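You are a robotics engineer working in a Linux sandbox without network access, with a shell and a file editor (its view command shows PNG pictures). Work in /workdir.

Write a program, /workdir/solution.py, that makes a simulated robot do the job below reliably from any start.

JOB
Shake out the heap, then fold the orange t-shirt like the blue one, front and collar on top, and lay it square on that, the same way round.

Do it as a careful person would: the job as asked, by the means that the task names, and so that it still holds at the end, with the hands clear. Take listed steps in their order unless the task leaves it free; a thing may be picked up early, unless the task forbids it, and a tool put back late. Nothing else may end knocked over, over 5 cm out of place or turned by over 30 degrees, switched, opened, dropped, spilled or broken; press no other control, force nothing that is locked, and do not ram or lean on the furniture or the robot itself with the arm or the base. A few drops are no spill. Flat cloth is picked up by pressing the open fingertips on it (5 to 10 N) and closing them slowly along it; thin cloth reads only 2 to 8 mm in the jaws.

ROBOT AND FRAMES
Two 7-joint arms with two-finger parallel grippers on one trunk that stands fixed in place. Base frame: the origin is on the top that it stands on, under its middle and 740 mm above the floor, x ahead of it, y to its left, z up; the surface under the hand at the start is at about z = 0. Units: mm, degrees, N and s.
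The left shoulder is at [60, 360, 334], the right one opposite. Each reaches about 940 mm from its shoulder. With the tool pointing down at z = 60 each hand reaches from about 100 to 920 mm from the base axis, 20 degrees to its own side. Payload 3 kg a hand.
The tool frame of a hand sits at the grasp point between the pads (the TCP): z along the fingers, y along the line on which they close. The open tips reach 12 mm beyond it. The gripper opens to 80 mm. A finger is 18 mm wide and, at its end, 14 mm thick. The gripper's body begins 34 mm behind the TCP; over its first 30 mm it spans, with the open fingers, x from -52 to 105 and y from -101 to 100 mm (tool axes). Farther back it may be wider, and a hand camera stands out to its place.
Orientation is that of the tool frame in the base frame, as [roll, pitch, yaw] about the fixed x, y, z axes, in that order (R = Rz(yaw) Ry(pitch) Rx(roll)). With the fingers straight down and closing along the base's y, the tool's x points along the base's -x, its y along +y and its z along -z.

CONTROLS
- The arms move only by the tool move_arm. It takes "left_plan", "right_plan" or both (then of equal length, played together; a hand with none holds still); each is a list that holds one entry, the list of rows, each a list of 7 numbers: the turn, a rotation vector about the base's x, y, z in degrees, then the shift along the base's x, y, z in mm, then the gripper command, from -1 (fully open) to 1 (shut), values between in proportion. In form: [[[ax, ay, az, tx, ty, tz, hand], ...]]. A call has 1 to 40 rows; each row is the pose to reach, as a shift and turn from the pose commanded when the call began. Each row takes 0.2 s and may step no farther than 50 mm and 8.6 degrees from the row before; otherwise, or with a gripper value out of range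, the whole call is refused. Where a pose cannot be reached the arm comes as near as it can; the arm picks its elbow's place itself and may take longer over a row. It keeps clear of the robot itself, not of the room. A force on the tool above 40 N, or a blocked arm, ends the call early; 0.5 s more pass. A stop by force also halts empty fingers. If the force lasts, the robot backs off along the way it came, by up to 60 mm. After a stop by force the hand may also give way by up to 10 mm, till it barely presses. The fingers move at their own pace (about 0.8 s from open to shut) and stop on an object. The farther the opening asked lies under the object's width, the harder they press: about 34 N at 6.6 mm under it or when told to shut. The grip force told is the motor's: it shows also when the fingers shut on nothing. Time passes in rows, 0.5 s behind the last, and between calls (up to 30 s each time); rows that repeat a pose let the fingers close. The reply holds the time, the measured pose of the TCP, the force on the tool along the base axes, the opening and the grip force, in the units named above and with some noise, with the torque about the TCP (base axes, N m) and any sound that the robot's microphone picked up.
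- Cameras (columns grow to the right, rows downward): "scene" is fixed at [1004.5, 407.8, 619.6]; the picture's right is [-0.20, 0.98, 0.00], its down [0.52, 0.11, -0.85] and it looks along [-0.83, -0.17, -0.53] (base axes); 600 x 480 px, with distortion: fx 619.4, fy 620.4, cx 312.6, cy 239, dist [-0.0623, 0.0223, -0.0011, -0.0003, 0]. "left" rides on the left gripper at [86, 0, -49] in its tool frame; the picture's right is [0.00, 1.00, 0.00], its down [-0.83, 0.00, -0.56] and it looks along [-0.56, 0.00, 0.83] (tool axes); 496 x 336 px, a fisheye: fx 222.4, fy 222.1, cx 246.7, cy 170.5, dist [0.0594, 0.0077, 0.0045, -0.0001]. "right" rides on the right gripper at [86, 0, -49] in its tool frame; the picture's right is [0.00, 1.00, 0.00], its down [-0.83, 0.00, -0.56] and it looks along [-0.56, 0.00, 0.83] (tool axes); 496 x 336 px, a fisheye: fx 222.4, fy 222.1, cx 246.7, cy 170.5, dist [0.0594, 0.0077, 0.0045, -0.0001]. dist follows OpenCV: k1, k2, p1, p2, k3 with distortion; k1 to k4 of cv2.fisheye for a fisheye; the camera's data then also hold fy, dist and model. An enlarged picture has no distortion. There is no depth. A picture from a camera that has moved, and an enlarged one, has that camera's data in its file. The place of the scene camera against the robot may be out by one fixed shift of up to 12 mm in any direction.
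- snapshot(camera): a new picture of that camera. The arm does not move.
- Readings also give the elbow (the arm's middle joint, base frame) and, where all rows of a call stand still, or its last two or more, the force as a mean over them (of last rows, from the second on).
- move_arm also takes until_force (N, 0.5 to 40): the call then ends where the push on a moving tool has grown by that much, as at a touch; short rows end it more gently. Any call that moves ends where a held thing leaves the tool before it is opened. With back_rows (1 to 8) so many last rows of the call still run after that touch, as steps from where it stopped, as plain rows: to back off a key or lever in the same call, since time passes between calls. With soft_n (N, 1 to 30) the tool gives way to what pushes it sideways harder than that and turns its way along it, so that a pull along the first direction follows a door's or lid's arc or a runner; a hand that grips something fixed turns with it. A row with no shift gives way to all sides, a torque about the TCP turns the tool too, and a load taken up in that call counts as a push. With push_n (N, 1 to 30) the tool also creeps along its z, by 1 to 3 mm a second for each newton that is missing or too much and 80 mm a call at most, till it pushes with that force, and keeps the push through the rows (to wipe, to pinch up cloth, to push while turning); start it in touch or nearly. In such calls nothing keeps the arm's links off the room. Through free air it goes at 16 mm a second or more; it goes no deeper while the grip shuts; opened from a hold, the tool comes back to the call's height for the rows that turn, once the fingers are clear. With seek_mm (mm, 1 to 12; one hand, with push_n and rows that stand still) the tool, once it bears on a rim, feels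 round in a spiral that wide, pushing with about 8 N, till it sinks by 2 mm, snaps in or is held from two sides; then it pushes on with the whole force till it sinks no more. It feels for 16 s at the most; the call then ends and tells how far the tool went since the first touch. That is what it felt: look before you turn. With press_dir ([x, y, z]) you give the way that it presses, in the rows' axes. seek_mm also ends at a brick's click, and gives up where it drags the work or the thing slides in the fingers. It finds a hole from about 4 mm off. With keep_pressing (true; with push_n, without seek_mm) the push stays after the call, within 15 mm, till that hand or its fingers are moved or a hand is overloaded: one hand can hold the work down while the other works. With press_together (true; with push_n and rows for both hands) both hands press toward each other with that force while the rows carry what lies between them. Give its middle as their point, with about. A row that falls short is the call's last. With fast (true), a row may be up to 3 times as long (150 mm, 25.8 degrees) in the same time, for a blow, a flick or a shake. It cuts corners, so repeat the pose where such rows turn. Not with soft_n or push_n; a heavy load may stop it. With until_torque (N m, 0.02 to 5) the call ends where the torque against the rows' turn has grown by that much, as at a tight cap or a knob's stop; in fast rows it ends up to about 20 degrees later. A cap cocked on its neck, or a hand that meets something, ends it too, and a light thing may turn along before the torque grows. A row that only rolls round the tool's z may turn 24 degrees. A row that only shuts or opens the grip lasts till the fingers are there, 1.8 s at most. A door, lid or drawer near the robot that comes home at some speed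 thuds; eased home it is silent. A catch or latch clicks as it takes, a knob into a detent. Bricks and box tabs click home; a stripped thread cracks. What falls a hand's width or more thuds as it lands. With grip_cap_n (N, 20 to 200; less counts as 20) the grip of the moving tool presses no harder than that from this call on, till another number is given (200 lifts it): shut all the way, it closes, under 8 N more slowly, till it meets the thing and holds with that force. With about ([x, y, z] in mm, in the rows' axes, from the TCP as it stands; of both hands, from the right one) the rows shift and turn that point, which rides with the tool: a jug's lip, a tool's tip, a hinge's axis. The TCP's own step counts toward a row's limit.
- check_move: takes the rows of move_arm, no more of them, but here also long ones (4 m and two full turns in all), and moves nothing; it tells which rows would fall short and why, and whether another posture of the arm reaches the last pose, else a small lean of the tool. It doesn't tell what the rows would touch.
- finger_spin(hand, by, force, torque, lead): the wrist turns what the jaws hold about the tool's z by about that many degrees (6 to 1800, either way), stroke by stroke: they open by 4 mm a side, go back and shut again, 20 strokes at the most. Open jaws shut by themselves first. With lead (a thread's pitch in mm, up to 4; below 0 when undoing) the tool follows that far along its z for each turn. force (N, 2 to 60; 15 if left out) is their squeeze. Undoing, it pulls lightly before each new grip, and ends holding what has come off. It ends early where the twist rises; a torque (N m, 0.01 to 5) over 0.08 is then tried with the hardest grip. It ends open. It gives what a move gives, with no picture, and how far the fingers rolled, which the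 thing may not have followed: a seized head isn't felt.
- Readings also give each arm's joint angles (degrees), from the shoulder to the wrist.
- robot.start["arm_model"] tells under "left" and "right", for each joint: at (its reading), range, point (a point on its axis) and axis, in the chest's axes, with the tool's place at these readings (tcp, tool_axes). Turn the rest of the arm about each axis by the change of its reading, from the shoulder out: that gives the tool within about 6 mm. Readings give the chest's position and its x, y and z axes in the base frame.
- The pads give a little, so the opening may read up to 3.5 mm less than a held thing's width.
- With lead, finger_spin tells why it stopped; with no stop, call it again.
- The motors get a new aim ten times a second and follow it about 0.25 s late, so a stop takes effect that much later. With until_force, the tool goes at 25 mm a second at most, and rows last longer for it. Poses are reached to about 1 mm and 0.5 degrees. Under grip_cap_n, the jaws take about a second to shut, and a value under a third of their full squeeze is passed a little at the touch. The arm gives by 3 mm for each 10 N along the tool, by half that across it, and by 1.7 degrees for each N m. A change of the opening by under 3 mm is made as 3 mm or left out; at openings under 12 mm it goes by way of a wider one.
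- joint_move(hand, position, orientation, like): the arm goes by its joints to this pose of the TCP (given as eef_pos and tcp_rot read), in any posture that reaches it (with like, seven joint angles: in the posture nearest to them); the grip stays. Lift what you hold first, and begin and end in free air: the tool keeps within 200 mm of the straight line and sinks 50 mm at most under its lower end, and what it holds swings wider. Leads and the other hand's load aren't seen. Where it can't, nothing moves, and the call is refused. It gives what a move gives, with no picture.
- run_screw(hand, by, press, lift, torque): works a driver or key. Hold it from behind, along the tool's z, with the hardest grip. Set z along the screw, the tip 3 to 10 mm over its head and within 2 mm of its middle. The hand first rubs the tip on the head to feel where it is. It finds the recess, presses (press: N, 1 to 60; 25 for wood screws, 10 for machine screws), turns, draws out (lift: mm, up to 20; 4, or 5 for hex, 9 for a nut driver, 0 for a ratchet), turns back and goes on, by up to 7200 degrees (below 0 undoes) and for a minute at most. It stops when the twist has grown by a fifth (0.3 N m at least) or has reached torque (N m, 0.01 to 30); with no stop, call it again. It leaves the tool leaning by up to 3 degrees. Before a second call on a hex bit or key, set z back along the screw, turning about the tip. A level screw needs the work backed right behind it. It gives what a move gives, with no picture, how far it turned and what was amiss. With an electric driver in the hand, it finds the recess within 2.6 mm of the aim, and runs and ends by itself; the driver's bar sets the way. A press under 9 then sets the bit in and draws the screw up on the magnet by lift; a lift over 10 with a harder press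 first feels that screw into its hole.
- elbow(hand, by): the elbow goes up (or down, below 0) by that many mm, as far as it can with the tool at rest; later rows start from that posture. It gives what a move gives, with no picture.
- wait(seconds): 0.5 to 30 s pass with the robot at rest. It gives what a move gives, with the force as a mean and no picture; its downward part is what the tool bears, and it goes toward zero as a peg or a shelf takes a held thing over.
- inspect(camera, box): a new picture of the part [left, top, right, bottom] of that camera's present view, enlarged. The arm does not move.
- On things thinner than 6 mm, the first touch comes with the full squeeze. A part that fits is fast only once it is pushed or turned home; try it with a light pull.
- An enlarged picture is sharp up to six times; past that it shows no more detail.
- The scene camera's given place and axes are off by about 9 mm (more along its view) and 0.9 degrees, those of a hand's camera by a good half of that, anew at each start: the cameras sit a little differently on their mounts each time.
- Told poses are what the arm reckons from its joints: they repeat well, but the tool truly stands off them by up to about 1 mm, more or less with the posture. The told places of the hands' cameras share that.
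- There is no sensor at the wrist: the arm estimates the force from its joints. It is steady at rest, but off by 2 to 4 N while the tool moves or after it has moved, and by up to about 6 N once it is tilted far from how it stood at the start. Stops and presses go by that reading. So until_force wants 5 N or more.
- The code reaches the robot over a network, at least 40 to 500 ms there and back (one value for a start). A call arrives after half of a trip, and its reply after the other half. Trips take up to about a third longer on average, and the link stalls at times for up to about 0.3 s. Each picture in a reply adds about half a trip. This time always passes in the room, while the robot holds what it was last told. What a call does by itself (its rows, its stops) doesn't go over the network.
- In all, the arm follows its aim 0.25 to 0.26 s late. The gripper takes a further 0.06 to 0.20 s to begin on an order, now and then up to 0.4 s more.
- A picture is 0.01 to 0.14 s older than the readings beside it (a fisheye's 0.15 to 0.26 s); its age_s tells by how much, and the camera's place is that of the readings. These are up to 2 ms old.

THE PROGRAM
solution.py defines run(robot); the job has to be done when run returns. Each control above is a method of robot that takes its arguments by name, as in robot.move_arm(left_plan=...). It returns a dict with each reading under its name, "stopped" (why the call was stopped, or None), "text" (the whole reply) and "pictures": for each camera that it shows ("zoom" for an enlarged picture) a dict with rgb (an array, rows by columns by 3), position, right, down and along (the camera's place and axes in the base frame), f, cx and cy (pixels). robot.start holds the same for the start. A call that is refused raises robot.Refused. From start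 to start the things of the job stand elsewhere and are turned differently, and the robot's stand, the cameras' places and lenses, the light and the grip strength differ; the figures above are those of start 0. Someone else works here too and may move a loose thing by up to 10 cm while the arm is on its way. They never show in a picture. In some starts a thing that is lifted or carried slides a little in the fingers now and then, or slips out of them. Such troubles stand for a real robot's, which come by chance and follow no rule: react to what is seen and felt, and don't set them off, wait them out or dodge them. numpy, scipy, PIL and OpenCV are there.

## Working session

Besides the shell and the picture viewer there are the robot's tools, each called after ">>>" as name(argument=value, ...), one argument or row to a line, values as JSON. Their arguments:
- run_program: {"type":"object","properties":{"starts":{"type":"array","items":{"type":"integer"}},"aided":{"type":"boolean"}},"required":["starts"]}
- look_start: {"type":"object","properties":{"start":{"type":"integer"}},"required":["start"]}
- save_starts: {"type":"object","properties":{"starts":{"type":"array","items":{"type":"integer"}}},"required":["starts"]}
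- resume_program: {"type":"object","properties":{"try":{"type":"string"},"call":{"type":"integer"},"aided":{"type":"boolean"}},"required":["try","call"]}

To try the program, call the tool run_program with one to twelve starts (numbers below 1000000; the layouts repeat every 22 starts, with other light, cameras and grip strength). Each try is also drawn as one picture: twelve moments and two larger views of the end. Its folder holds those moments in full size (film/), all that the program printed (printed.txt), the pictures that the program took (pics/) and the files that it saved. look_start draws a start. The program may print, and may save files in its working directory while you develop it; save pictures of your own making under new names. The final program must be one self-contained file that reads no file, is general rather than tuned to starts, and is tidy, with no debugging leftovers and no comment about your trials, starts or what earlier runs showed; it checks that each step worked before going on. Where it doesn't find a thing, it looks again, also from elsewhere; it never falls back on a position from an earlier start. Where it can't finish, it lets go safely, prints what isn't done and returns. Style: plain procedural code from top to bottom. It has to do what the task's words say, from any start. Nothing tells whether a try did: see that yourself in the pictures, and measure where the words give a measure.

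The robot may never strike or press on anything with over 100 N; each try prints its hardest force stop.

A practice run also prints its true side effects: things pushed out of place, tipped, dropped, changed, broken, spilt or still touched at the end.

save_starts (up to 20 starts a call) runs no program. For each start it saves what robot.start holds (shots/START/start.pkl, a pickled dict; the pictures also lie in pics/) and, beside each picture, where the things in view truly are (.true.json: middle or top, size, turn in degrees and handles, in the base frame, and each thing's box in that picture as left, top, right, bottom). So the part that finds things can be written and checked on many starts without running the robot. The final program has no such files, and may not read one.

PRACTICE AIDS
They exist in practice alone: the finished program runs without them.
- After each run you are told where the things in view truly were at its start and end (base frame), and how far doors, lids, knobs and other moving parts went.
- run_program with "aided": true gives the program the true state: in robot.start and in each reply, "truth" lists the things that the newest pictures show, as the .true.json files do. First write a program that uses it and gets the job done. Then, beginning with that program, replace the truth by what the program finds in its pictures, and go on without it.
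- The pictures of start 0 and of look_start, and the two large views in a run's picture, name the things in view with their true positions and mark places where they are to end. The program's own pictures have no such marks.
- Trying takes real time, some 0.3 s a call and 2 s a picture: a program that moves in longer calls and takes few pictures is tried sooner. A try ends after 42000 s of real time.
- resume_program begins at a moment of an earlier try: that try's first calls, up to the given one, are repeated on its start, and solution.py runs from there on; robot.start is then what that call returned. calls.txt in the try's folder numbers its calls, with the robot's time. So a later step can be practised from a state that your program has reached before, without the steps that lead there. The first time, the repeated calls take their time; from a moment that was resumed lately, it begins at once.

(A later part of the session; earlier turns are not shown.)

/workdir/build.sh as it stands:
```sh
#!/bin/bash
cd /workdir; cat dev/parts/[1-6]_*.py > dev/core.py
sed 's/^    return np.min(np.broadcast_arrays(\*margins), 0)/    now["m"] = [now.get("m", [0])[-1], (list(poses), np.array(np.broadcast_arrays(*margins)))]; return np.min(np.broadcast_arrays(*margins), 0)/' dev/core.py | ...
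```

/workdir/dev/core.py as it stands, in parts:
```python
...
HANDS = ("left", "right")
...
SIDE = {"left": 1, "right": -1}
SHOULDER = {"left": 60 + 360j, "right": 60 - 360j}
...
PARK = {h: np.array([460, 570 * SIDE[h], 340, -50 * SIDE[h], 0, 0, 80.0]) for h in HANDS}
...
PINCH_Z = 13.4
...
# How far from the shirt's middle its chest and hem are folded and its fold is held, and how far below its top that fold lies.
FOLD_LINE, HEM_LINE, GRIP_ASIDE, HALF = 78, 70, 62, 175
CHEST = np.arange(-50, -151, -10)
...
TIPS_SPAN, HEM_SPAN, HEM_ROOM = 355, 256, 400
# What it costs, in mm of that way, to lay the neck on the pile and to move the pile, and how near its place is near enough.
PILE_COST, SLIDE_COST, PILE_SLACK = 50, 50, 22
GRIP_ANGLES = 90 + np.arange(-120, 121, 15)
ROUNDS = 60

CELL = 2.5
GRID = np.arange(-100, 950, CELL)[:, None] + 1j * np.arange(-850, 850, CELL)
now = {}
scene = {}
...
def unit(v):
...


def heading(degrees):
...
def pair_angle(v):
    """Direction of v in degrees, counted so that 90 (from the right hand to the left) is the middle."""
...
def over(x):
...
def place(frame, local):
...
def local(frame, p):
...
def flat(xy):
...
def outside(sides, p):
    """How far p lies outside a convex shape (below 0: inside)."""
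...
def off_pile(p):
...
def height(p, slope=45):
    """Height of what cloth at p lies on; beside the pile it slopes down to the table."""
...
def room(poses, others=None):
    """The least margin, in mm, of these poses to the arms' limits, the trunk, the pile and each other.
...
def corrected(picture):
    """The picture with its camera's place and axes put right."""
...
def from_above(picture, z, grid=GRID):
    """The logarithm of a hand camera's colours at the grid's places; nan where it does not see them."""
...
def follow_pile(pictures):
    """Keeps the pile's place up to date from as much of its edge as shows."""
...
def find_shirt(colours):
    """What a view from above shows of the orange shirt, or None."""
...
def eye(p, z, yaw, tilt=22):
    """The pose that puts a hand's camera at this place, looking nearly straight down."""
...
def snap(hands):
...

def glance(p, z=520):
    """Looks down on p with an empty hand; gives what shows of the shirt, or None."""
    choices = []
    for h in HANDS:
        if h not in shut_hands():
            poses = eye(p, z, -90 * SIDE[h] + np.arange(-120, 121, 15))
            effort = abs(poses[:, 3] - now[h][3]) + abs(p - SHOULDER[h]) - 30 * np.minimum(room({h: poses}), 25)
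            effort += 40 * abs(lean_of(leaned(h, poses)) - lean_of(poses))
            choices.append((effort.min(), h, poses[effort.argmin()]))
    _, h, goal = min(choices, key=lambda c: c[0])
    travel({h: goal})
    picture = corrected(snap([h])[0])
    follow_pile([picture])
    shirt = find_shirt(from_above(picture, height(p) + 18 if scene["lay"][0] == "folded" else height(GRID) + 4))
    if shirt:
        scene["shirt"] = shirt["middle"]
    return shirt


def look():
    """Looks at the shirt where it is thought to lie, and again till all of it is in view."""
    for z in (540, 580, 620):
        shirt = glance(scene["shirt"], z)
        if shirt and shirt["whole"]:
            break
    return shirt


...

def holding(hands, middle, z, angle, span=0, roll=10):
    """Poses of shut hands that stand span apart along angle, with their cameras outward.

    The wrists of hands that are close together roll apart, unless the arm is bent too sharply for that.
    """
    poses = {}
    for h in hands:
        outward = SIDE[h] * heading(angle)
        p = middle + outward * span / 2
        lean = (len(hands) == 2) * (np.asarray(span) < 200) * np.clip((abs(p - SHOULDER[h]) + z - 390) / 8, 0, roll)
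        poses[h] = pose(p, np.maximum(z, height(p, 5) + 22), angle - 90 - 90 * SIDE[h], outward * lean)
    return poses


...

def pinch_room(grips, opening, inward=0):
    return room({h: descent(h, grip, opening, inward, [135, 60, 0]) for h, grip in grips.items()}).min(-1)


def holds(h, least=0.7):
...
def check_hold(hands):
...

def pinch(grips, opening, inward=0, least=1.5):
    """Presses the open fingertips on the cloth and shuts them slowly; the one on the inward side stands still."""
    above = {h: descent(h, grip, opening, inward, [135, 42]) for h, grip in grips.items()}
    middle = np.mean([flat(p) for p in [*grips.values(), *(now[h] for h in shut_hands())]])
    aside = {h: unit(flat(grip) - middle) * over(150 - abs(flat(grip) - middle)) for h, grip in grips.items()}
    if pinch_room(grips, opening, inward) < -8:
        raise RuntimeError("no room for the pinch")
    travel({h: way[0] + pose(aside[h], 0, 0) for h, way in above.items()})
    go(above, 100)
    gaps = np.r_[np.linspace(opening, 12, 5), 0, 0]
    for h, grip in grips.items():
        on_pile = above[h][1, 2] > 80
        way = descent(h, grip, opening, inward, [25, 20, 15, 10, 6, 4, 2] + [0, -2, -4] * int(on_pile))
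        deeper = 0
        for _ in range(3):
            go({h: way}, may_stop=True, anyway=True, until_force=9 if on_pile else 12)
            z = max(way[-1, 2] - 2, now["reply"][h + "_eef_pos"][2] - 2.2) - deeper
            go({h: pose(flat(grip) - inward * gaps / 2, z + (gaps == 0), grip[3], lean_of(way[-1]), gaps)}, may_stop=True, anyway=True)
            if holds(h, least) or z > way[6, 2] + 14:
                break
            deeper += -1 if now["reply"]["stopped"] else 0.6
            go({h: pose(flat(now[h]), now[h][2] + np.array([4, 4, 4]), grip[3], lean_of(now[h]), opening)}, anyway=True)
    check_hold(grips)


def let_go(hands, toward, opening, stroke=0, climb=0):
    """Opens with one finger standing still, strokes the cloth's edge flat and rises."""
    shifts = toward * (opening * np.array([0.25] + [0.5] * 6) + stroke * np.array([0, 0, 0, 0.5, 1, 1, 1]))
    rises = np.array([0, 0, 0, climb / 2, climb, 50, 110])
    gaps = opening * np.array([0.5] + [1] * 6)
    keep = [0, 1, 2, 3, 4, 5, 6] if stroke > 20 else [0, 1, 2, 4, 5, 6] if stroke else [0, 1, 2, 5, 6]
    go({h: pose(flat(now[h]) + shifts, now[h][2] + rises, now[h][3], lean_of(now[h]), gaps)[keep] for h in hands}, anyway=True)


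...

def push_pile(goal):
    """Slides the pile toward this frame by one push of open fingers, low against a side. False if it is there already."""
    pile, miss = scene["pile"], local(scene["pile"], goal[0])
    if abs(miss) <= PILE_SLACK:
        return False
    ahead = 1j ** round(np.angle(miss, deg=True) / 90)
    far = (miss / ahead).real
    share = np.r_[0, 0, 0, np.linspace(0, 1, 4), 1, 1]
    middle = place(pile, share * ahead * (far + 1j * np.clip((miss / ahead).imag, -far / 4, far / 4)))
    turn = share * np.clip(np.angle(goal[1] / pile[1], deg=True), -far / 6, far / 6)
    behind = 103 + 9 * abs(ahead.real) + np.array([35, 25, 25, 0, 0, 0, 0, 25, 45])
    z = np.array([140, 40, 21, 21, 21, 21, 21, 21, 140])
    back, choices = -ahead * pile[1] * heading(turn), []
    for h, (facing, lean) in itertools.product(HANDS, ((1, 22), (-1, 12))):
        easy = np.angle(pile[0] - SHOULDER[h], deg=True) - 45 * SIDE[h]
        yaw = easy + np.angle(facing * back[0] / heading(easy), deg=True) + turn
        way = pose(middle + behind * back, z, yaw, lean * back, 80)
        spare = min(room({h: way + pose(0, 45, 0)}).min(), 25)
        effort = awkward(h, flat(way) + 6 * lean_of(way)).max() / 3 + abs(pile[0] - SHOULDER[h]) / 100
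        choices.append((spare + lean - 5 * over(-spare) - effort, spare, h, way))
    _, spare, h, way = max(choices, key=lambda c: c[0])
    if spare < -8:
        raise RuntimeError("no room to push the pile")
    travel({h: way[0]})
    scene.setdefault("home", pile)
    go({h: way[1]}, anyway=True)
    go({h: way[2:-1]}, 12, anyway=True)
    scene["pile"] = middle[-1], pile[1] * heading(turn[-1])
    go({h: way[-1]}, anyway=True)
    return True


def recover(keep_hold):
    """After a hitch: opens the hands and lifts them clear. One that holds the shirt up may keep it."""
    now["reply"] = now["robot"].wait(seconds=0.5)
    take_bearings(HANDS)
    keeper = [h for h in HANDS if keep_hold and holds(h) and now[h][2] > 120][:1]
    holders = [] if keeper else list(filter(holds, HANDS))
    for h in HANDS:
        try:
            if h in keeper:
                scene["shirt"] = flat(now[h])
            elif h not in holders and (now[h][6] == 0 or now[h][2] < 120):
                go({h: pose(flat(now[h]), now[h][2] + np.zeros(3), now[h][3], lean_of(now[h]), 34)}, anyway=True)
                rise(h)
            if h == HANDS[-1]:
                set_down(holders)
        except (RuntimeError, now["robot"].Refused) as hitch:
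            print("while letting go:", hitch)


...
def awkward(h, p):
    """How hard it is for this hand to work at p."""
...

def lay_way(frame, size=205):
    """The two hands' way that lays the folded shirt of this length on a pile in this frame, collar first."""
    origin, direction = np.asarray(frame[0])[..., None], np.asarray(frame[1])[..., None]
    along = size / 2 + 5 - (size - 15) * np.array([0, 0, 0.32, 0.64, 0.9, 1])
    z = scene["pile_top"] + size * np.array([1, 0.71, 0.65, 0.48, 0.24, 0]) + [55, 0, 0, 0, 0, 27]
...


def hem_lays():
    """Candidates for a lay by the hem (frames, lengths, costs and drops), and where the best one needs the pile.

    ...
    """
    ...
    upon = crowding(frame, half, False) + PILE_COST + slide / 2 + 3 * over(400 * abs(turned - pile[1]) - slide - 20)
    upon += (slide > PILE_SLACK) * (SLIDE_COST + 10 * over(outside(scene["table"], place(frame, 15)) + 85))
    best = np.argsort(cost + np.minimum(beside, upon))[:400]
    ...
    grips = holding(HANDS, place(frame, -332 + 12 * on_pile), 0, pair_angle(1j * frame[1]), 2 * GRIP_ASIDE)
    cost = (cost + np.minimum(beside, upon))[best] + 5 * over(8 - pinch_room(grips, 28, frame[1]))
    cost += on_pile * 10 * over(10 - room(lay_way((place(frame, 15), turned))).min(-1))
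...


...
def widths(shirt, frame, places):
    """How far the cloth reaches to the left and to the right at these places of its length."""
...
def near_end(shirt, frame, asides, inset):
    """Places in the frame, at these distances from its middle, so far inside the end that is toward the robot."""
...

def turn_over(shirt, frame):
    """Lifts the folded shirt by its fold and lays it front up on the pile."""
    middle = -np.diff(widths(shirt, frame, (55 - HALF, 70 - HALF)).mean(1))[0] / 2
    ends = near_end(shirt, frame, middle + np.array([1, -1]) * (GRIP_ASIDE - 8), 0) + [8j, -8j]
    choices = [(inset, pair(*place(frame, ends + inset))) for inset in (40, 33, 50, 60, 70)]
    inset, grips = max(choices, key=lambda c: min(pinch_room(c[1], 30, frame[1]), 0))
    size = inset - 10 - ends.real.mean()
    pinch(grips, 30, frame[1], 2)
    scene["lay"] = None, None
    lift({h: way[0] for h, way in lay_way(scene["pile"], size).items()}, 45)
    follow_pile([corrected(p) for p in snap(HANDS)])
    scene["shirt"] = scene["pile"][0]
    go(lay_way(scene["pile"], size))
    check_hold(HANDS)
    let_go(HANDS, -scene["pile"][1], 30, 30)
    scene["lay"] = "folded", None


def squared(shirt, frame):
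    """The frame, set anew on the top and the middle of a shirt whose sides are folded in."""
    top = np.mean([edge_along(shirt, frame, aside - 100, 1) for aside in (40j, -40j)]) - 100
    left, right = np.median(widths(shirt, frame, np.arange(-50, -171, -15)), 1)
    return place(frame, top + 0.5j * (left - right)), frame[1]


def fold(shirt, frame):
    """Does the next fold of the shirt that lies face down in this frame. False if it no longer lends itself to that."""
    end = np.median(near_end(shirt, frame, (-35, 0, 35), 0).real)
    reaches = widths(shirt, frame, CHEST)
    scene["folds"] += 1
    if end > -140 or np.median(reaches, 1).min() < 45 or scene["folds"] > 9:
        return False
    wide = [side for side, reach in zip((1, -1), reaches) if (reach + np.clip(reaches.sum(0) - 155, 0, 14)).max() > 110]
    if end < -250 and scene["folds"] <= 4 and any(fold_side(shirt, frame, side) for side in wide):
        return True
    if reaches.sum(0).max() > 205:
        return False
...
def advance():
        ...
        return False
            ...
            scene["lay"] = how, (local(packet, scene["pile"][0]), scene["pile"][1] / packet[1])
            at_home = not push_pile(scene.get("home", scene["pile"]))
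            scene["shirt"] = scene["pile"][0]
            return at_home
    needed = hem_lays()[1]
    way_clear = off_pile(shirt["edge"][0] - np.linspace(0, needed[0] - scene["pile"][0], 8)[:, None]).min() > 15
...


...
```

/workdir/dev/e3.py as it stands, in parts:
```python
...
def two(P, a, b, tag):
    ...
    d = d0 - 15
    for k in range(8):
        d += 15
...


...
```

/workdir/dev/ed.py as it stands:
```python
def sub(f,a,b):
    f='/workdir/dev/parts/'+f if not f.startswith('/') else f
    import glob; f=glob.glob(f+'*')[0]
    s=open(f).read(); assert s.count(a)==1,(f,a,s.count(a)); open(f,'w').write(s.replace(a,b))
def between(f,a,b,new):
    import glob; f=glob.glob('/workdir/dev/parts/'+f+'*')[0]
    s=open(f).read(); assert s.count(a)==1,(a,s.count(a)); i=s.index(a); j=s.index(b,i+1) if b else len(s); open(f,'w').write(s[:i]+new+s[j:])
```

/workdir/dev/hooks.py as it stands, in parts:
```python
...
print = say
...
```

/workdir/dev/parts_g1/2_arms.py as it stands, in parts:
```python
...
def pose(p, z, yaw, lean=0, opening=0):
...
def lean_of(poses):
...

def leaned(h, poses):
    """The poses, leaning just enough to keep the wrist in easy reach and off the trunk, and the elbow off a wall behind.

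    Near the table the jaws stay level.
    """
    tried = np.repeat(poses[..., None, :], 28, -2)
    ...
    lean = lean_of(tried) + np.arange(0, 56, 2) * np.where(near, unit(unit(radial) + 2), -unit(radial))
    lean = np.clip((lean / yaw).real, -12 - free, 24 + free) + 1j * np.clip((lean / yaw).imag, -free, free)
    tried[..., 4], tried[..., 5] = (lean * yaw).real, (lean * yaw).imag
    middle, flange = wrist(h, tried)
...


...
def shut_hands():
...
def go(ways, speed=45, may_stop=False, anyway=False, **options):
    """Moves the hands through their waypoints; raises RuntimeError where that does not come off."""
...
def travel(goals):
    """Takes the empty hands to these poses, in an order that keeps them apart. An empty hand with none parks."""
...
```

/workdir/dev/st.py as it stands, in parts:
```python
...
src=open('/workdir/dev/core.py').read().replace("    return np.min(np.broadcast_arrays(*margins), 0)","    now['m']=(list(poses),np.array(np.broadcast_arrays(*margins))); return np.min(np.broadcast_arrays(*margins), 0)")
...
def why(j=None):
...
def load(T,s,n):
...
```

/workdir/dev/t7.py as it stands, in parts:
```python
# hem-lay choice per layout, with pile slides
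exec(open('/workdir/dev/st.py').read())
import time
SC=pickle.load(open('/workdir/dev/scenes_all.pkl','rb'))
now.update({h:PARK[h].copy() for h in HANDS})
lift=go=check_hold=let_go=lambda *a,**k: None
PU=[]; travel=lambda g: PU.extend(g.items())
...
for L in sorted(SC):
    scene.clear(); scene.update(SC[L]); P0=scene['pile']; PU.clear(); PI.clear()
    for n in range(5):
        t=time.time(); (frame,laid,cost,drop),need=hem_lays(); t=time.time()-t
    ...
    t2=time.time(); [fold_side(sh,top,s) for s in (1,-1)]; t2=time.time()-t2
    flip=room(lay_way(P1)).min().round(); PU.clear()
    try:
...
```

```bash
cd /workdir; cat runs/066*/log.txt | cut -c1-260; cat > /tmp/e1.py <<'EOF'
import sys; sys.path.insert(0,'/workdir/dev')
from ed import *
sub('1_','''    Near the table the jaws stay level.
    """''','''    Near the table the jaws stay as level as they were asked to be.
    """''') if False else None
sub('2_' if 'def leaned' in open('/workdir/dev/parts/2_arms.py').read() else '1_','''    lean = np.clip((lean / yaw).real, -12 - free, 24 + free) + 1j * np.clip((lean / yaw).imag, -free, free)
''','''    asked, lean = lean_of(tried) / yaw, lean / yaw
    roll = np.clip(lean.real, np.minimum(asked.real, -12 - free), np.maximum(asked.real, 24 + free))
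    lean = roll + 1j * np.clip(lean.imag, np.minimum(asked.imag, -free), np.maximum(asked.imag, free))
''')
sub('2_','''    Near the table the jaws stay level.
''','''    Near the table the jaws are not tilted any farther.
''')
between('4_','def holding(','def pinch_room(','''def holding(hands, middle, z, angle, span=0, rolls=None):
    """Poses of shut hands that stand span apart along angle, with their cameras outward.

    The wrists roll apart by rolls; without them, those of hands that are close together do as far as they easily can.
    """
    poses = {}
    for k, h in enumerate(hands):
        outward = SIDE[h] * heading(angle)
        p = middle + outward * span / 2
        roll = (len(hands) == 2) * (np.asarray(span) < 200) * np.clip((abs(p - SHOULDER[h]) + z - 390) / 8, 0, 10)
        lean = outward * (roll if rolls is None else rolls[k])
        poses[h] = pose(p, np.maximum(z, height(p, 5) + 22), angle - 90 - 90 * SIDE[h], lean)
    return poses


def descent(h, grip, opening, inward, levels):
    """Poses so far above a pinch, with the jaws so far open and the finger on the inward side over the grip."""
    grip, inward, opening = grip[..., None, :], np.asarray(inward)[..., None], np.atleast_1d(opening)
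    p = flat(grip) - inward * opening / 2
    lean = lean_of(leaned(h, pose(p[..., :1], PINCH_Z, grip[..., 3], lean_of(grip))))
    slant = lean / heading(grip[..., 3])
    z = PINCH_Z + 0.13 * abs(slant.real) + np.radians(abs(slant.imag)) * (opening / 2 + 14)
    return pose(p, z + scene["pile_top"] * (off_pile(p[..., :1]) < -5) + levels, grip[..., 3], lean, opening)


''')
between('4_','def pinch(grips','def let_go(','''def pinch(grips, opening, inward=0, least=1.5, force=12):
    """Presses the open fingertips on the cloth and shuts them slowly; the one on the inward side stands still."""
    above = {h: descent(h, grip, opening, inward, [135, 42]) for h, grip in grips.items()}
    middle = np.mean([flat(p) for p in [*grips.values(), *(now[h] for h in shut_hands())]])
    aside = {h: unit(flat(grip) - middle) * over(150 - abs(flat(grip) - middle)) for h, grip in grips.items()}
    if pinch_room(grips, opening, inward) < -8:
        raise RuntimeError("no room for the pinch")
    travel({h: way[0] + pose(aside[h], 0, 0) for h, way in above.items()})
    go(above, 100)
    gaps = np.r_[np.linspace(opening, 12, 5), 0, 0]
    for h, grip in grips.items():
        on_pile = above[h][1, 2] > 80
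        levels, deeper = [25, 20, 15, 10, 6, 4, 2] + [0, -2, -4] * int(on_pile), 0
        way = descent(h, grip, opening, inward, levels)
        for _ in range(3):
            go({h: way}, may_stop=True, anyway=True, until_force=9 if on_pile else force)
            level = levels[-1] - 2 + over(now["reply"][h + "_eef_pos"][2] - way[-1, 2] - 0.2) - deeper
            go({h: descent(h, grip, gaps, inward, level + (gaps == 0))}, may_stop=True, anyway=True)
            if holds(h, least) or level > 16:
                break
            deeper += -1 if now["reply"]["stopped"] else 0.6
            go({h: pose(flat(now[h]), now[h][2] + np.array([4, 4, 4]), grip[3], lean_of(now[h]), opening)}, anyway=True)
    check_hold(grips)


''')
EOF
python3 /tmp/e1.py; grep -n "def leaned" -A22 dev/parts/*.py | head -30
```

```text
   pile (546,169)@-129 [([547.0, 167.0, 30.0], 141.0)]
   blue at (547,167) [141.0]
L1 t=270 c=2 real=3 step=resumed mid (457,147) area 29 print 0 whole True held []
[-174.+70.j -165.-68.j]
   wrist off left [358.0, 168.0, 18.0, -61.0, -6.0, -1.0, 46.0] [36.2, 20.8, -14.2, 155.4, -67.6, -1.7, 30.3]
left {'bite': 46, 'inset': 38, 'tilt': 6, 'z': 18, 'still': 1, 'dz': -1.5, 'roll': 2} [z18.4 F2 [z17.0 F1 4.8
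right {'bite': 46, 'inset': 38, 'tilt': 6, 'z': 18.5, 'still': 1, 'dz': -1.5, 'roll': 16} [z19.6 F2 [z17.9 F2 4.8
   hang [[[-28, 28, 78], [-25, -29, 69], [1, 2, 140], [-13, -20, 156], [10, -10, 51], [-7, 0, 162]]]
   pile (549,174)@-129 [([554.0, 172.0, 30.0], 141.0), ([555.0, 163.0, 10.0], 138.0)]
room [13. 11. 12. 13. 18. 12.]
   release t=299 c=18 l[538, 271, 68, -39, -2, 1] op 4.1 r[647, 181, 68, 141, 5, -17] op 4.4
   blue at (554,172) [141.0]
L2 t=308 c=23 real=269 step=folded mid (550,178) area 30 print 4300 whole True held []
   folded NO size (195,183) fill 0.85 jut [7, 15, 3, 9] at (-5,-1)@-1 7
   true [[[57, 32, 45], [59, -31, 51], [22, 10, 60], [14, -19, 51], [90, -6, 42], [-11, 2, 57]]] [([[-95, 67, 63], [-89, -67, 65], [74, -91, 46], [81, 68, 50]], 83.0, 0.26)] [([554.0, 172.0, 30.0], 141.0)] (549,174)@-129
end t=308 c=25 real=270
dev/parts/2_arms.py:46:def leaned(h, poses):
dev/parts/2_arms.py-47-    """The poses, leaning just enough to keep the wrist in easy reach and off the trunk, and the elbow off a wall behind.
dev/parts/2_arms.py-48-
dev/parts/2_arms.py-49-    Near the table the jaws are not tilted any farther.
dev/parts/2_arms.py-50-    """
dev/parts/2_arms.py-51-    tried = np.repeat(poses[..., None, :], 28, -2)
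dev/parts/2_arms.py-52-    radial, yaw, free = flat(tried) - SHOULDER[h], heading(tried[..., 3]), 1.5 * over(tried[..., 2] - 20)
dev/parts/2_arms.py-53-    near = np.hypot(abs(radial), tried[..., 2] + 210 - SHOULDER_Z) < 620
dev/parts/2_arms.py-54-    lean = lean_of(tried) + np.arange(0, 56, 2) * np.where(near, unit(unit(radial) + 2), -unit(radial))
dev/parts/2_arms.py-55-    asked, lean = lean_of(tried) / yaw, lean / yaw
dev/parts/2_arms.py-56-    roll = np.clip(lean.real, np.minimum(asked.real, -12 - free), np.maximum(asked.real, 24 + free))
dev/parts/2_arms.py-57-    lean = roll + 1j * np.clip(lean.imag, np.minimum(asked.imag, -free), np.maximum(asked.imag, free))
dev/parts/2_arms.py-58-    tried[..., 4], tried[..., 5] = (lean * yaw).real, (lean * yaw).imag
dev/parts/2_arms.py-59-    middle, flange = wrist(h, tried)
dev/parts/2_arms.py-60-    strain = over(228 - length(middle)[..., 0]) + over(length(middle)[..., 0] - 690) + over(265 - abs(flat(flange)))
dev/parts/2_arms.py-61-    strain += over(-(flat(elbow(middle)) / unit(flat(middle))).real - 68) + over(190 - abs(flat(middle) + SHOULDER[h]))
dev/parts/2_arms.py-62-    return np.take_along_axis(tried, strain.round().argmin(-1)[..., None, None], -2)[..., 0, :]
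dev/parts/2_arms.py-63-
dev/parts/2_arms.py-64-
dev/parts/2_arms.py-65-def arm_balls(h, poses):
dev/parts/2_arms.py-66-    w = wrist(h, poses)[0]
dev/parts/2_arms.py-67-    bend = elbow(w)
dev/parts/2_arms.py-68-    links = [bend + (w - bend) * k for k in np.linspace(0, 1, 6)] + [bend * k for k in (0, 0.35, 0.7)]
```

```bash
cd /workdir; cat > /tmp/e2.py <<'EOF'
import sys; sys.path.insert(0,'/workdir/dev')
from ed import *
sub('1_','FOLD_LINE, HEM_LINE, GRIP_ASIDE, HALF = 78, 70, 62, 175','FOLD_LINE, HEM_LINE, GRIP_ASIDE, HALF = 85, 82, 69, 180')
sub('1_','GRIP_ANGLES = 90 + np.arange(-120, 121, 15)\n','GRIP_ANGLES = 90 + np.arange(-120, 121, 15)\nROLLS = np.array(list(itertools.product((2, 6, 10, 13, 16), repeat=2))).T\n')
between('4_','def push_pile(','def recover(','''def push_pile(goal):
    """Slides the pile toward this frame by one push of open fingers, low against a side. False if it is there already.

    The hand leans back, so that only its fingertips touch.
    """
    pile, loaded, choices = scene["pile"], scene["lay"][0] == "folded", []
    miss, askew = local(pile, goal[0]), np.angle(goal[1] / pile[1], deg=True)
    if abs(miss) <= PILE_SLACK and abs(askew) <= PILE_SKEW:
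        return False
    share, z = np.r_[0, 0, 0, np.linspace(0, 1, 4)], np.array([140, 40, 20, 20, 20, 20, 20])
    for ahead, h, (facing, lean, cost) in itertools.product(1j ** np.arange(4), HANDS, ((1, 22, 0), (1, 34, 5), (-1, 14, 10 + 30 * loaded))):
        wanted = miss / ahead / np.ceil(abs(miss) / 210 + 0.01)
        far = max(wanted.real, min(4 * (abs(askew) - 10), 80), 25)
        step = ahead * (far + 1j * np.clip((miss / ahead).imag, -far / 5, far / 5))
        middle, turn = place(pile, share * step), share * np.clip(askew, -far / 5, far / 5)
        back = -ahead * pile[1] * heading(turn)
        easy = np.angle(pile[0] - SHOULDER[h], deg=True) - 45 * SIDE[h]
        yaw = easy + np.angle(facing * back[0] / heading(easy), deg=True) + turn
        way = pose(middle + back * (103 + 9 * abs(ahead.real) + np.array([35, 25, 25, 0, 0, 0, 0])), z, yaw, lean * back, 80)
        spare = min(room({h: way + pose(0, 45, 0)}).min(), 25)
        cost += awkward(h, flat(way) + 6 * lean_of(way)).max() / 3 + abs(pile[0] - SHOULDER[h]) / 100
        cost += 60 * (abs(miss - step) - abs(miss)) / far + 2 * over(outside(scene["table"], middle[-1]) + 85)
        choices.append((spare - 5 * over(-spare) - cost, spare, h, way, (middle[-1], pile[1] * heading(turn[-1])), back[-1]))
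    _, spare, h, way, after, back = max(choices, key=lambda c: c[0] + now["dice"].uniform(0, 15 * scene["hitches"]))
    if spare < -8:
        raise RuntimeError("no room to push the pile")
    travel({h: way[0]})
    scene.setdefault("home", pile)
    go({h: way[1]}, anyway=True)
    go({h: way[2:]}, 12, may_stop=True, anyway=True)
    scene["pile"] = after[0] + flat(now[h] - way[-1]), after[1]
    go({h: now[h] + pose(back * np.array([25, 45]), np.array([0, 120]), 0)}, anyway=True)
    if loaded:
        scene["shirt"] = scene["pile"][0]
    else:
        follow_pile([view_of(scene["pile"][0])])
    return True


''')
sub('1_','''# What it costs, in mm of that way, to lay the neck on the pile and to move the pile, and how near its place is near enough.
PILE_COST, SLIDE_COST, PILE_SLACK = 50, 50, 22''','''# What it costs, in mm of that way, to lay the neck on the pile and to move the pile.
PILE_COST, SLIDE_COST = 50, 50
# How near to its place, in mm and degrees, is near enough for the pile.
PILE_SLACK, PILE_SKEW = 22, 16''')
between('3_','def glance(','def look():','''def view_of(p, z=520):
    """Looks down on p with an empty hand; gives its picture."""
    choices = []
    for h in HANDS:
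        if h not in shut_hands():
            poses = eye(p, z, -90 * SIDE[h] + np.arange(-120, 121, 15))
            effort = abs(poses[:, 3] - now[h][3]) + abs(p - SHOULDER[h]) - 30 * np.minimum(room({h: poses}), 25)
            effort += 40 * abs(lean_of(leaned(h, poses)) - lean_of(poses))
            choices.append((effort.min(), h, poses[effort.argmin()]))
    _, h, goal = min(choices, key=lambda c: c[0])
    travel({h: goal})
    return corrected(snap([h])[0])


def glance(p, z=520):
    """What a look down on p shows of the shirt, or None."""
    picture = view_of(p, z)
    follow_pile([picture])
    shirt = find_shirt(from_above(picture, height(p) + 18 if scene["lay"][0] == "folded" else height(GRID) + 4))
    if shirt:
        scene["shirt"] = shirt["middle"]
    return shirt


''')
between('5_','def lay_way(','def hem_lays(','''def lay_way(frame, size=190, span=2 * GRIP_ASIDE, rolls=None):
    """The two hands' way that lays the folded shirt of this length on a pile in this frame, collar first."""
    origin, direction = np.asarray(frame[0])[..., None], np.asarray(frame[1])[..., None]
    along = size / 2 + 13 - (size - 12) * np.array([0, 0, 0.32, 0.64, 0.9, 1])
    z = scene["pile_top"] + (size - 18) * np.array([1, 0.85, 0.76, 0.56, 0.28, 0]) + [40, 0, 0, 0, 0, 27]
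    return holding(HANDS, origin + direction * along, z, pair_angle(direction / 1j), span + 3, rolls)


''')
between('6_','def turn_over(','def squared(','''def turn_over(shirt, frame):
    """Clamps the folded shirt's fold with both hands, lifts it and lays it front up on the pile.

    One finger of each hand stands on the shirt, the other on the table behind it. The hands keep their distance
    and, where they can, their roll, so that the cloth between them stays smooth.
    """
    if off_pile(frame[0]) > 0:
        follow_pile([view_of(scene["pile"][0])])
    left, right = widths(shirt, frame, (45 - HALF, 60 - HALF)).mean(1)
    asides = (left - right) / 2 + np.array([1, -1]) * (np.clip((left + right) / 2 - 14, 62, GRIP_ASIDE) - 8)
    ends = near_end(shirt, frame, asides, 0) + [8j, -8j]
    size, span, angle = 10 - ends.real.mean(), abs(ends[0] - ends[1]), pair_angle((ends[0] - ends[1]) * frame[1])
    start, inward = place(frame, ends.mean() + 38), heading(angle - 90)
    grips = {h: grip + pose(0, 0, 0, -6 * inward) for h, grip in holding(HANDS, start, 0, angle, span, ROLLS).items()}
    first, last = pinch_room(grips, 46, inward), room(lay_way(scene["pile"], size, span, ROLLS[..., None])).min(-1)
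    change = abs(ROLLS[..., None] - ROLLS[:, None]).sum(0)
    cost = (over(10 - first) ** 2 + ROLLS.max(0))[:, None] + over(10 - last) ** 2 + 12 * change
    first, last = np.unravel_index(cost.argmin(), cost.shape)
    pinch({h: grip[first] for h, grip in grips.items()}, 46, inward, 3.5, 25)
    scene["lay"] = None, None
    up = holding(HANDS, start + inward * np.array([0, 22, 34]), np.array([70, 140, size + 55]), angle, span + 3, ROLLS[:, first])
    ways = lay_way(scene["pile"], size, span, ROLLS[:, last])
    share = np.linspace(0.25, 1, 4)
    middle = start + 34 * inward * (1 - share) + share * (flat(ways["left"][0] + ways["right"][0]) / 2 - start)
    rolls = ROLLS[:, [first]] * (1 - share) + ROLLS[:, [last]] * share
    there = holding(HANDS, middle, ways["left"][0, 2], angle + share * (ways["right"][0, 3] - angle), span + 3, rolls)
    go({h: np.vstack([up[h], there[h]]) for h in HANDS})
    follow_pile([corrected(p) for p in snap(HANDS)])
    scene["shirt"] = scene["pile"][0]
    go(lay_way(scene["pile"], size, span, ROLLS[:, last]))
    check_hold(HANDS)
    let_go(HANDS, -scene["pile"][1], 30, 8, 15)
    scene["lay"] = "folded", None


''')
sub('6_','''            at_home = not push_pile(scene.get("home", scene["pile"]))
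            scene["shirt"] = scene["pile"][0]
            return at_home
''','''            return not push_pile(scene.get("home", scene["pile"]))
''')
sub('5_','''    upon += (slide > PILE_SLACK) * (SLIDE_COST + 10 * over(outside(scene["table"], place(frame, 15)) + 85))''','''    upon += (slide > PILE_SLACK) * (SLIDE_COST + 10 * over(outside(scene["table"], place(frame, 15)) + 90))''')
sub('5_','''5 * over(8 - pinch_room(grips, 28, frame[1]))''','''12 * over(6 - pinch_room(grips, 28, frame[1]))''')
EOF
python3 /tmp/e2.py; ./build.sh
python3 - <<'EOF'
s=open('/workdir/dev/t7.py').read()
s=s.replace("lift=go=check_hold=let_go=lambda *a,**k: None","""lift=check_hold=let_go=follow_pile=view_of=lambda *a,**k: None
now['dice']=np.random.default_rng(0)
def go(ways,*a,**k):
    if len(ways)==1:
        for h,w in ways.items(): now[h]=np.array(w,ndmin=2)[-1]""")
s=s.replace("scene.update(SC[L]);","scene.update(SC[L],lay=(None,None),hitches=0);").replace(",124)",",138)")
s=s.replace("flip=room(lay_way(P1)).min().round(); PU.clear()","flip=room(lay_way(P1,190,138,ROLLS[...,None])).min(-1).max().round(); PU.clear(); scene['lay']='folded',None")
s=s.replace("""waist=[f"{pinch_room(holding(HANDS,place(top,s),0,pair_angle(1j*fr[1]),138),30,fr[1]):.0f}" for s in (-150,-135,-120)]""","""waist=[f"{pinch_room({h:g+pose(0,0,0,-6*fr[1]) for h,g in holding(HANDS,place(top,s),0,pair_angle(1j*fr[1]),138,ROLLS).items()},46,fr[1]).max():.0f}" for s in (-142,)]""")
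s=s.replace("range(5)","range(8)")
open('/workdir/dev/t7.py','w').write(s)
EOF
python3 dev/t7.py
```

```text
1407 dev/core.py
0 (534-1j) -134  -> (534-1j) -134  neck (525+15j) 0 355 cost 153 ON hem 18.0 20.0 22.0 waist 49 flip 43.0 l-180/12r0/0:21 r180/12l0/0:23 0.4s 0.1s
1 (186-559j) 148 r-122/22/0 r-122/34/6 r-122/34/12 -> (467-262j) 148 r58/22/0 r58/34/0 neck (492-277j) -45 370 cost 361 ON hem 6.0 8.0 10.0 waist -115 flip 38.0 r135/0l-45/0:10 r-45/20l-45/0:21 0.4s 0.1s
2 (313-495j) 133 r-47/22/0 r-47/22/0 r-47/22/0 r-47/22/0 r-47/22/0 r-47/22/0 r-47/22/0 r-47/22/0 -> (199-313j) 133 r43/22/0 r43/22/0 r43/22/0 r43/34/0 r-47/22/0 r-47/34/0 r43/34/0 r-47/34/0 neck (546-185j) -30 400 cost 316 ON hem 26.0 27.0 27.0 waist 41 flip -91.0 r150/12l-30/0:27 r150/12l-30/0:21 0.4s 0.1s
3 (393+16j) -119 r-29/14/0 -> (474-11j) -119 r-29/22/0 neck (465+0j) 0 355 cost 720 ON hem -7.0 4.0 11.0 waist 49 flip 28.0 l0/20r0/0:0 r0/20l0/0:0 0.4s 1.4s
4 (626+109j) -140  -> (626+109j) -140  neck (616+104j) 15 400 cost 69 ON hem 27.0 27.0 27.0 waist 49 flip 35.0 l-165/12r15/0:27 l-165/12r15/0:27 0.5s 0.2s
5 (513-10j) -142  -> (513-10j) -142  neck (510+0j) 0 400 cost 125 ON hem 17.0 22.0 22.0 waist 49 flip 56.0 l0/20r0/0:25 r0/20l0/0:25 0.4s 0.1s
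6 (512-5j) -124 l-124/22/0 -> (589+117j) -124 l56/22/0 neck (571+132j) 23 385 cost 173 ON hem 22.0 27.0 27.0 waist 49 flip 37.0 l-158/12r22/0:27 l-158/12r22/0:27 0.4s 0.2s
7 (431+0j) -137 r133/22/0 l-137/22/0 -> (525+0j) -137 r-47/22/0 l43/22/0 neck (510+0j) 0 400 cost 119 ON hem 17.0 22.0 22.0 waist 49 flip 48.0 l0/20r0/0:25 r0/20l0/0:25 0.4s 0.1s
8 (543+169j) -129 l-39/22/0 -> (518+182j) -129 r141/22/0 neck (507+177j) 30 355 cost 125 ON hem 22.0 17.0 23.0 waist 34 flip 40.0 l30/20r30/0:24 l-150/12r30/0:27 0.4s 0.2s
9 (420+41j) -153 l-153/22/2 -> (519+120j) -153 l27/22/0 neck (497+100j) 15 385 cost 225 ON hem 7.0 7.0 11.0 waist 36 flip 53.0 l15/20r15/0:16 l-165/12r15/0:23 0.4s 0.2s
10 (581+296j) -96 l84/22/0 -> (548+188j) -118 l-118/22/0 neck (563-177j) -30 385 cost 89  hem 22.0 23.0 25.0 waist 49 flip 35.0 r150/0l-30/0:13 r150/0l-30/0:19 0.4s 0.1s
11 (602+98j) -129  -> (602+98j) -129  neck (585+108j) 23 400 cost 111 ON hem 22.0 24.0 27.0 waist 49 flip 34.0 l-158/12r22/0:27 l-158/12r22/0:27 0.4s 0.2s
12 (415+56j) -127 l-127/22/0 -> (508+139j) -127 l53/22/0 neck (498+136j) 23 355 cost 148 ON hem 9.0 12.0 13.0 waist 33 flip 52.0 l22/20r22/0:19 l-158/12r22/0:27 0.4s 0.2s
14 (488-22j) -135 l-135/22/0 -> (552+37j) -135 l45/22/0 neck (537+35j) 7 385 cost 103 ON hem 22.0 22.0 22.0 waist 49 flip 48.0 l-172/12r8/0:24 r8/20l-172/0:27 0.4s 0.2s
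15 (463+74j) -138 l-138/22/0 -> (529+161j) -138 l42/22/0 neck (513+151j) 23 355 cost 182 ON hem 8.0 8.0 12.0 waist 35 flip 46.0 l22/20r22/0:25 l-158/12r22/0:27 0.4s 0.2s
17 (365-537j) 136 r-134/22/0 r46/14/2 -> (552-244j) 136 r46/22/0 r46/22/0 neck (561+125j) 30 400 cost 27  hem 11.0 10.0 9.0 waist 49 flip 35.0 l-150/0r30/0:19 l-150/0r30/0:16 0.4s 0.1s
19 (525-6j) -131 l-131/22/0 -> (569+70j) -131 l49/22/0 neck (550+80j) 30 370 cost 102 ON hem 13.0 12.0 11.0 waist 49 flip 46.0 l-150/0r30/0:21 l-150/0r30/0:10 0.4s 0.1s
```

```bash
cd /workdir; cat > /tmp/t.py <<'EOF'
exec(open('/workdir/dev/st.py').read())
exec(src[src.index('def push_pile'):src.index('def recover')].replace("        choices.append((spare","        print(ahead.round(), h, facing, lean, round(far), 'spare', round(spare), why(), 'awk', round(awkward(h, flat(way) + 6 * lean_of(way)).max() / 3), 'edge', round(outside(scene['table'], middle[-1])), round(cost)) if spare>-60 else 0\n        choices.append((spare"))
SC=pickle.load(open('/workdir/dev/scenes_all.pkl','rb'))
now.update({h:PARK[h].copy() for h in HANDS}); now['dice']=np.random.default_rng(0)
travel=go=follow_pile=view_of=lambda *a,**k: None
for L in (2,3):
    scene.clear(); scene.update(SC[L],lay=(None,None),hitches=0)
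    need=hem_lays()[1]; print(L, scene['pile'], need, outside(scene['table'],scene['pile'][0])); push_pile(need)
EOF
python3 /tmp/t.py
```

```text
2 (np.complex128(312.9875752104128-495.4891988836396j), np.complex128(-0.6849498412242565+0.7285902243420963j)) (np.complex128(514.2416362208626-207.6359930386191j), np.complex128(-0.6849498412242564+0.7285902243420961j)) -130.4778669391462
(1+0j) right 1 22 36 spare 25 rightpile@5 146 awk 0 edge -138 -18
(1+0j) right 1 34 36 spare 25 rightpile@5 155 awk 0 edge -138 -13
(1+0j) right -1 14 36 spare 25 righttwist@0 93 awk 0 edge -138 -8
1j left 1 22 25 spare 9 lefttwist@6 9 awk 45 edge -106 110
1j left 1 34 25 spare 17 lefttwist@6 17 awk 41 edge -106 111
1j left -1 14 25 spare -7 leftpile@5 -7 awk 49 edge -106 125
1j right 1 22 25 spare 25 rightnear@6 141 awk 0 edge -106 59
1j right 1 34 25 spare 25 rightpile@5 155 awk 0 edge -106 64
(-1+0j) left 1 34 25 spare -44 arms@2 -44 awk 183 edge -135 200
(-1+0j) right 1 22 25 spare -47 rightpile@6 -47 awk 214 edge -135 220
(-1+0j) right -1 14 25 spare 16 rightpile@6 16 awk 195 edge -135 210
(-0-1j) right 1 22 172 spare -11 righttwist@6 -11 awk 51 edge -256 -8
(-0-1j) right 1 34 172 spare 8 righttwist@6 8 awk 48 edge -256 -5
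(-0-1j) right -1 14 172 spare 25 rightnear@4 29 awk 40 edge -256 -8
3 (np.complex128(393.0865916950762+15.888067984356859j), np.complex128(-0.4914532629804474-0.870903950103495j)) (np.complex128(480+0j), np.complex128(-0.49145326298044756-0.8709039501034951j)) -159.57992585396153
(1+0j) left 1 22 25 spare 25 lefttwist@6 71 awk 0 edge -153 21
(1+0j) left 1 34 25 spare 25 lefttwist@6 85 awk 0 edge -153 26
(1+0j) left -1 14 25 spare 25 leftpile@6 117 awk 0 edge -153 31
(1+0j) right 1 22 25 spare 25 rightfar@0 117 awk 32 edge -153 54
(1+0j) right 1 34 25 spare 25 rightfar@0 40 awk 56 edge -153 83
(1+0j) right -1 14 25 spare 25 righttwist@6 30 awk 17 edge -153 48
1j left 1 22 84 spare 25 leftnear@0 28 awk 61 edge -88 11
1j left 1 34 84 spare 25 leftnear@2 28 awk 135 edge -88 90
1j left -1 14 84 spare 25 leftnear@0 34 awk 17 edge -88 -23
1j right 1 22 84 spare 20 rightwristpole@1 20 awk 31 edge -88 -19
1j right 1 34 84 spare 20 rightwristpole@2 20 awk 105 edge -88 61
1j right -1 14 84 spare 25 rightwristpole@0 28 awk 0 edge -88 -40
(-1+0j) left 1 22 29 spare 25 lefttrunk@0 93 awk 23 edge -130 6
(-1+0j) left 1 34 29 spare 25 lefttrunk@0 72 awk 85 edge -130 72
(-1+0j) left -1 14 29 spare -48 lefttwist@0 -48 awk 0 edge -130 -7
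(-1+0j) right 1 22 29 spare -12 righttwist@0 -12 awk 53 edge -130 36
(-1+0j) right 1 34 29 spare -30 righttwist@0 -30 awk 115 edge -130 103
(-1+0j) right -1 14 29 spare 25 rightnear@0 29 awk 10 edge -130 3
(-0-1j) left 1 22 25 spare 25 leftpile@5 121 awk 21 edge -161 80
(-0-1j) left 1 34 25 spare 25 leftfar@0 96 awk 44 edge -161 109
(-0-1j) left -1 14 25 spare 25 lefttwist@0 96 awk 5 edge -161 74
(-0-1j) right 1 22 25 spare 25 rightpile@6 121 awk 0 edge -161 60
(-0-1j) right 1 34 25 spare 25 rightpile@6 131 awk 0 edge -161 65
(-0-1j) right -1 14 25 spare 25 rightpile@6 117 awk 0 edge -161 70
```

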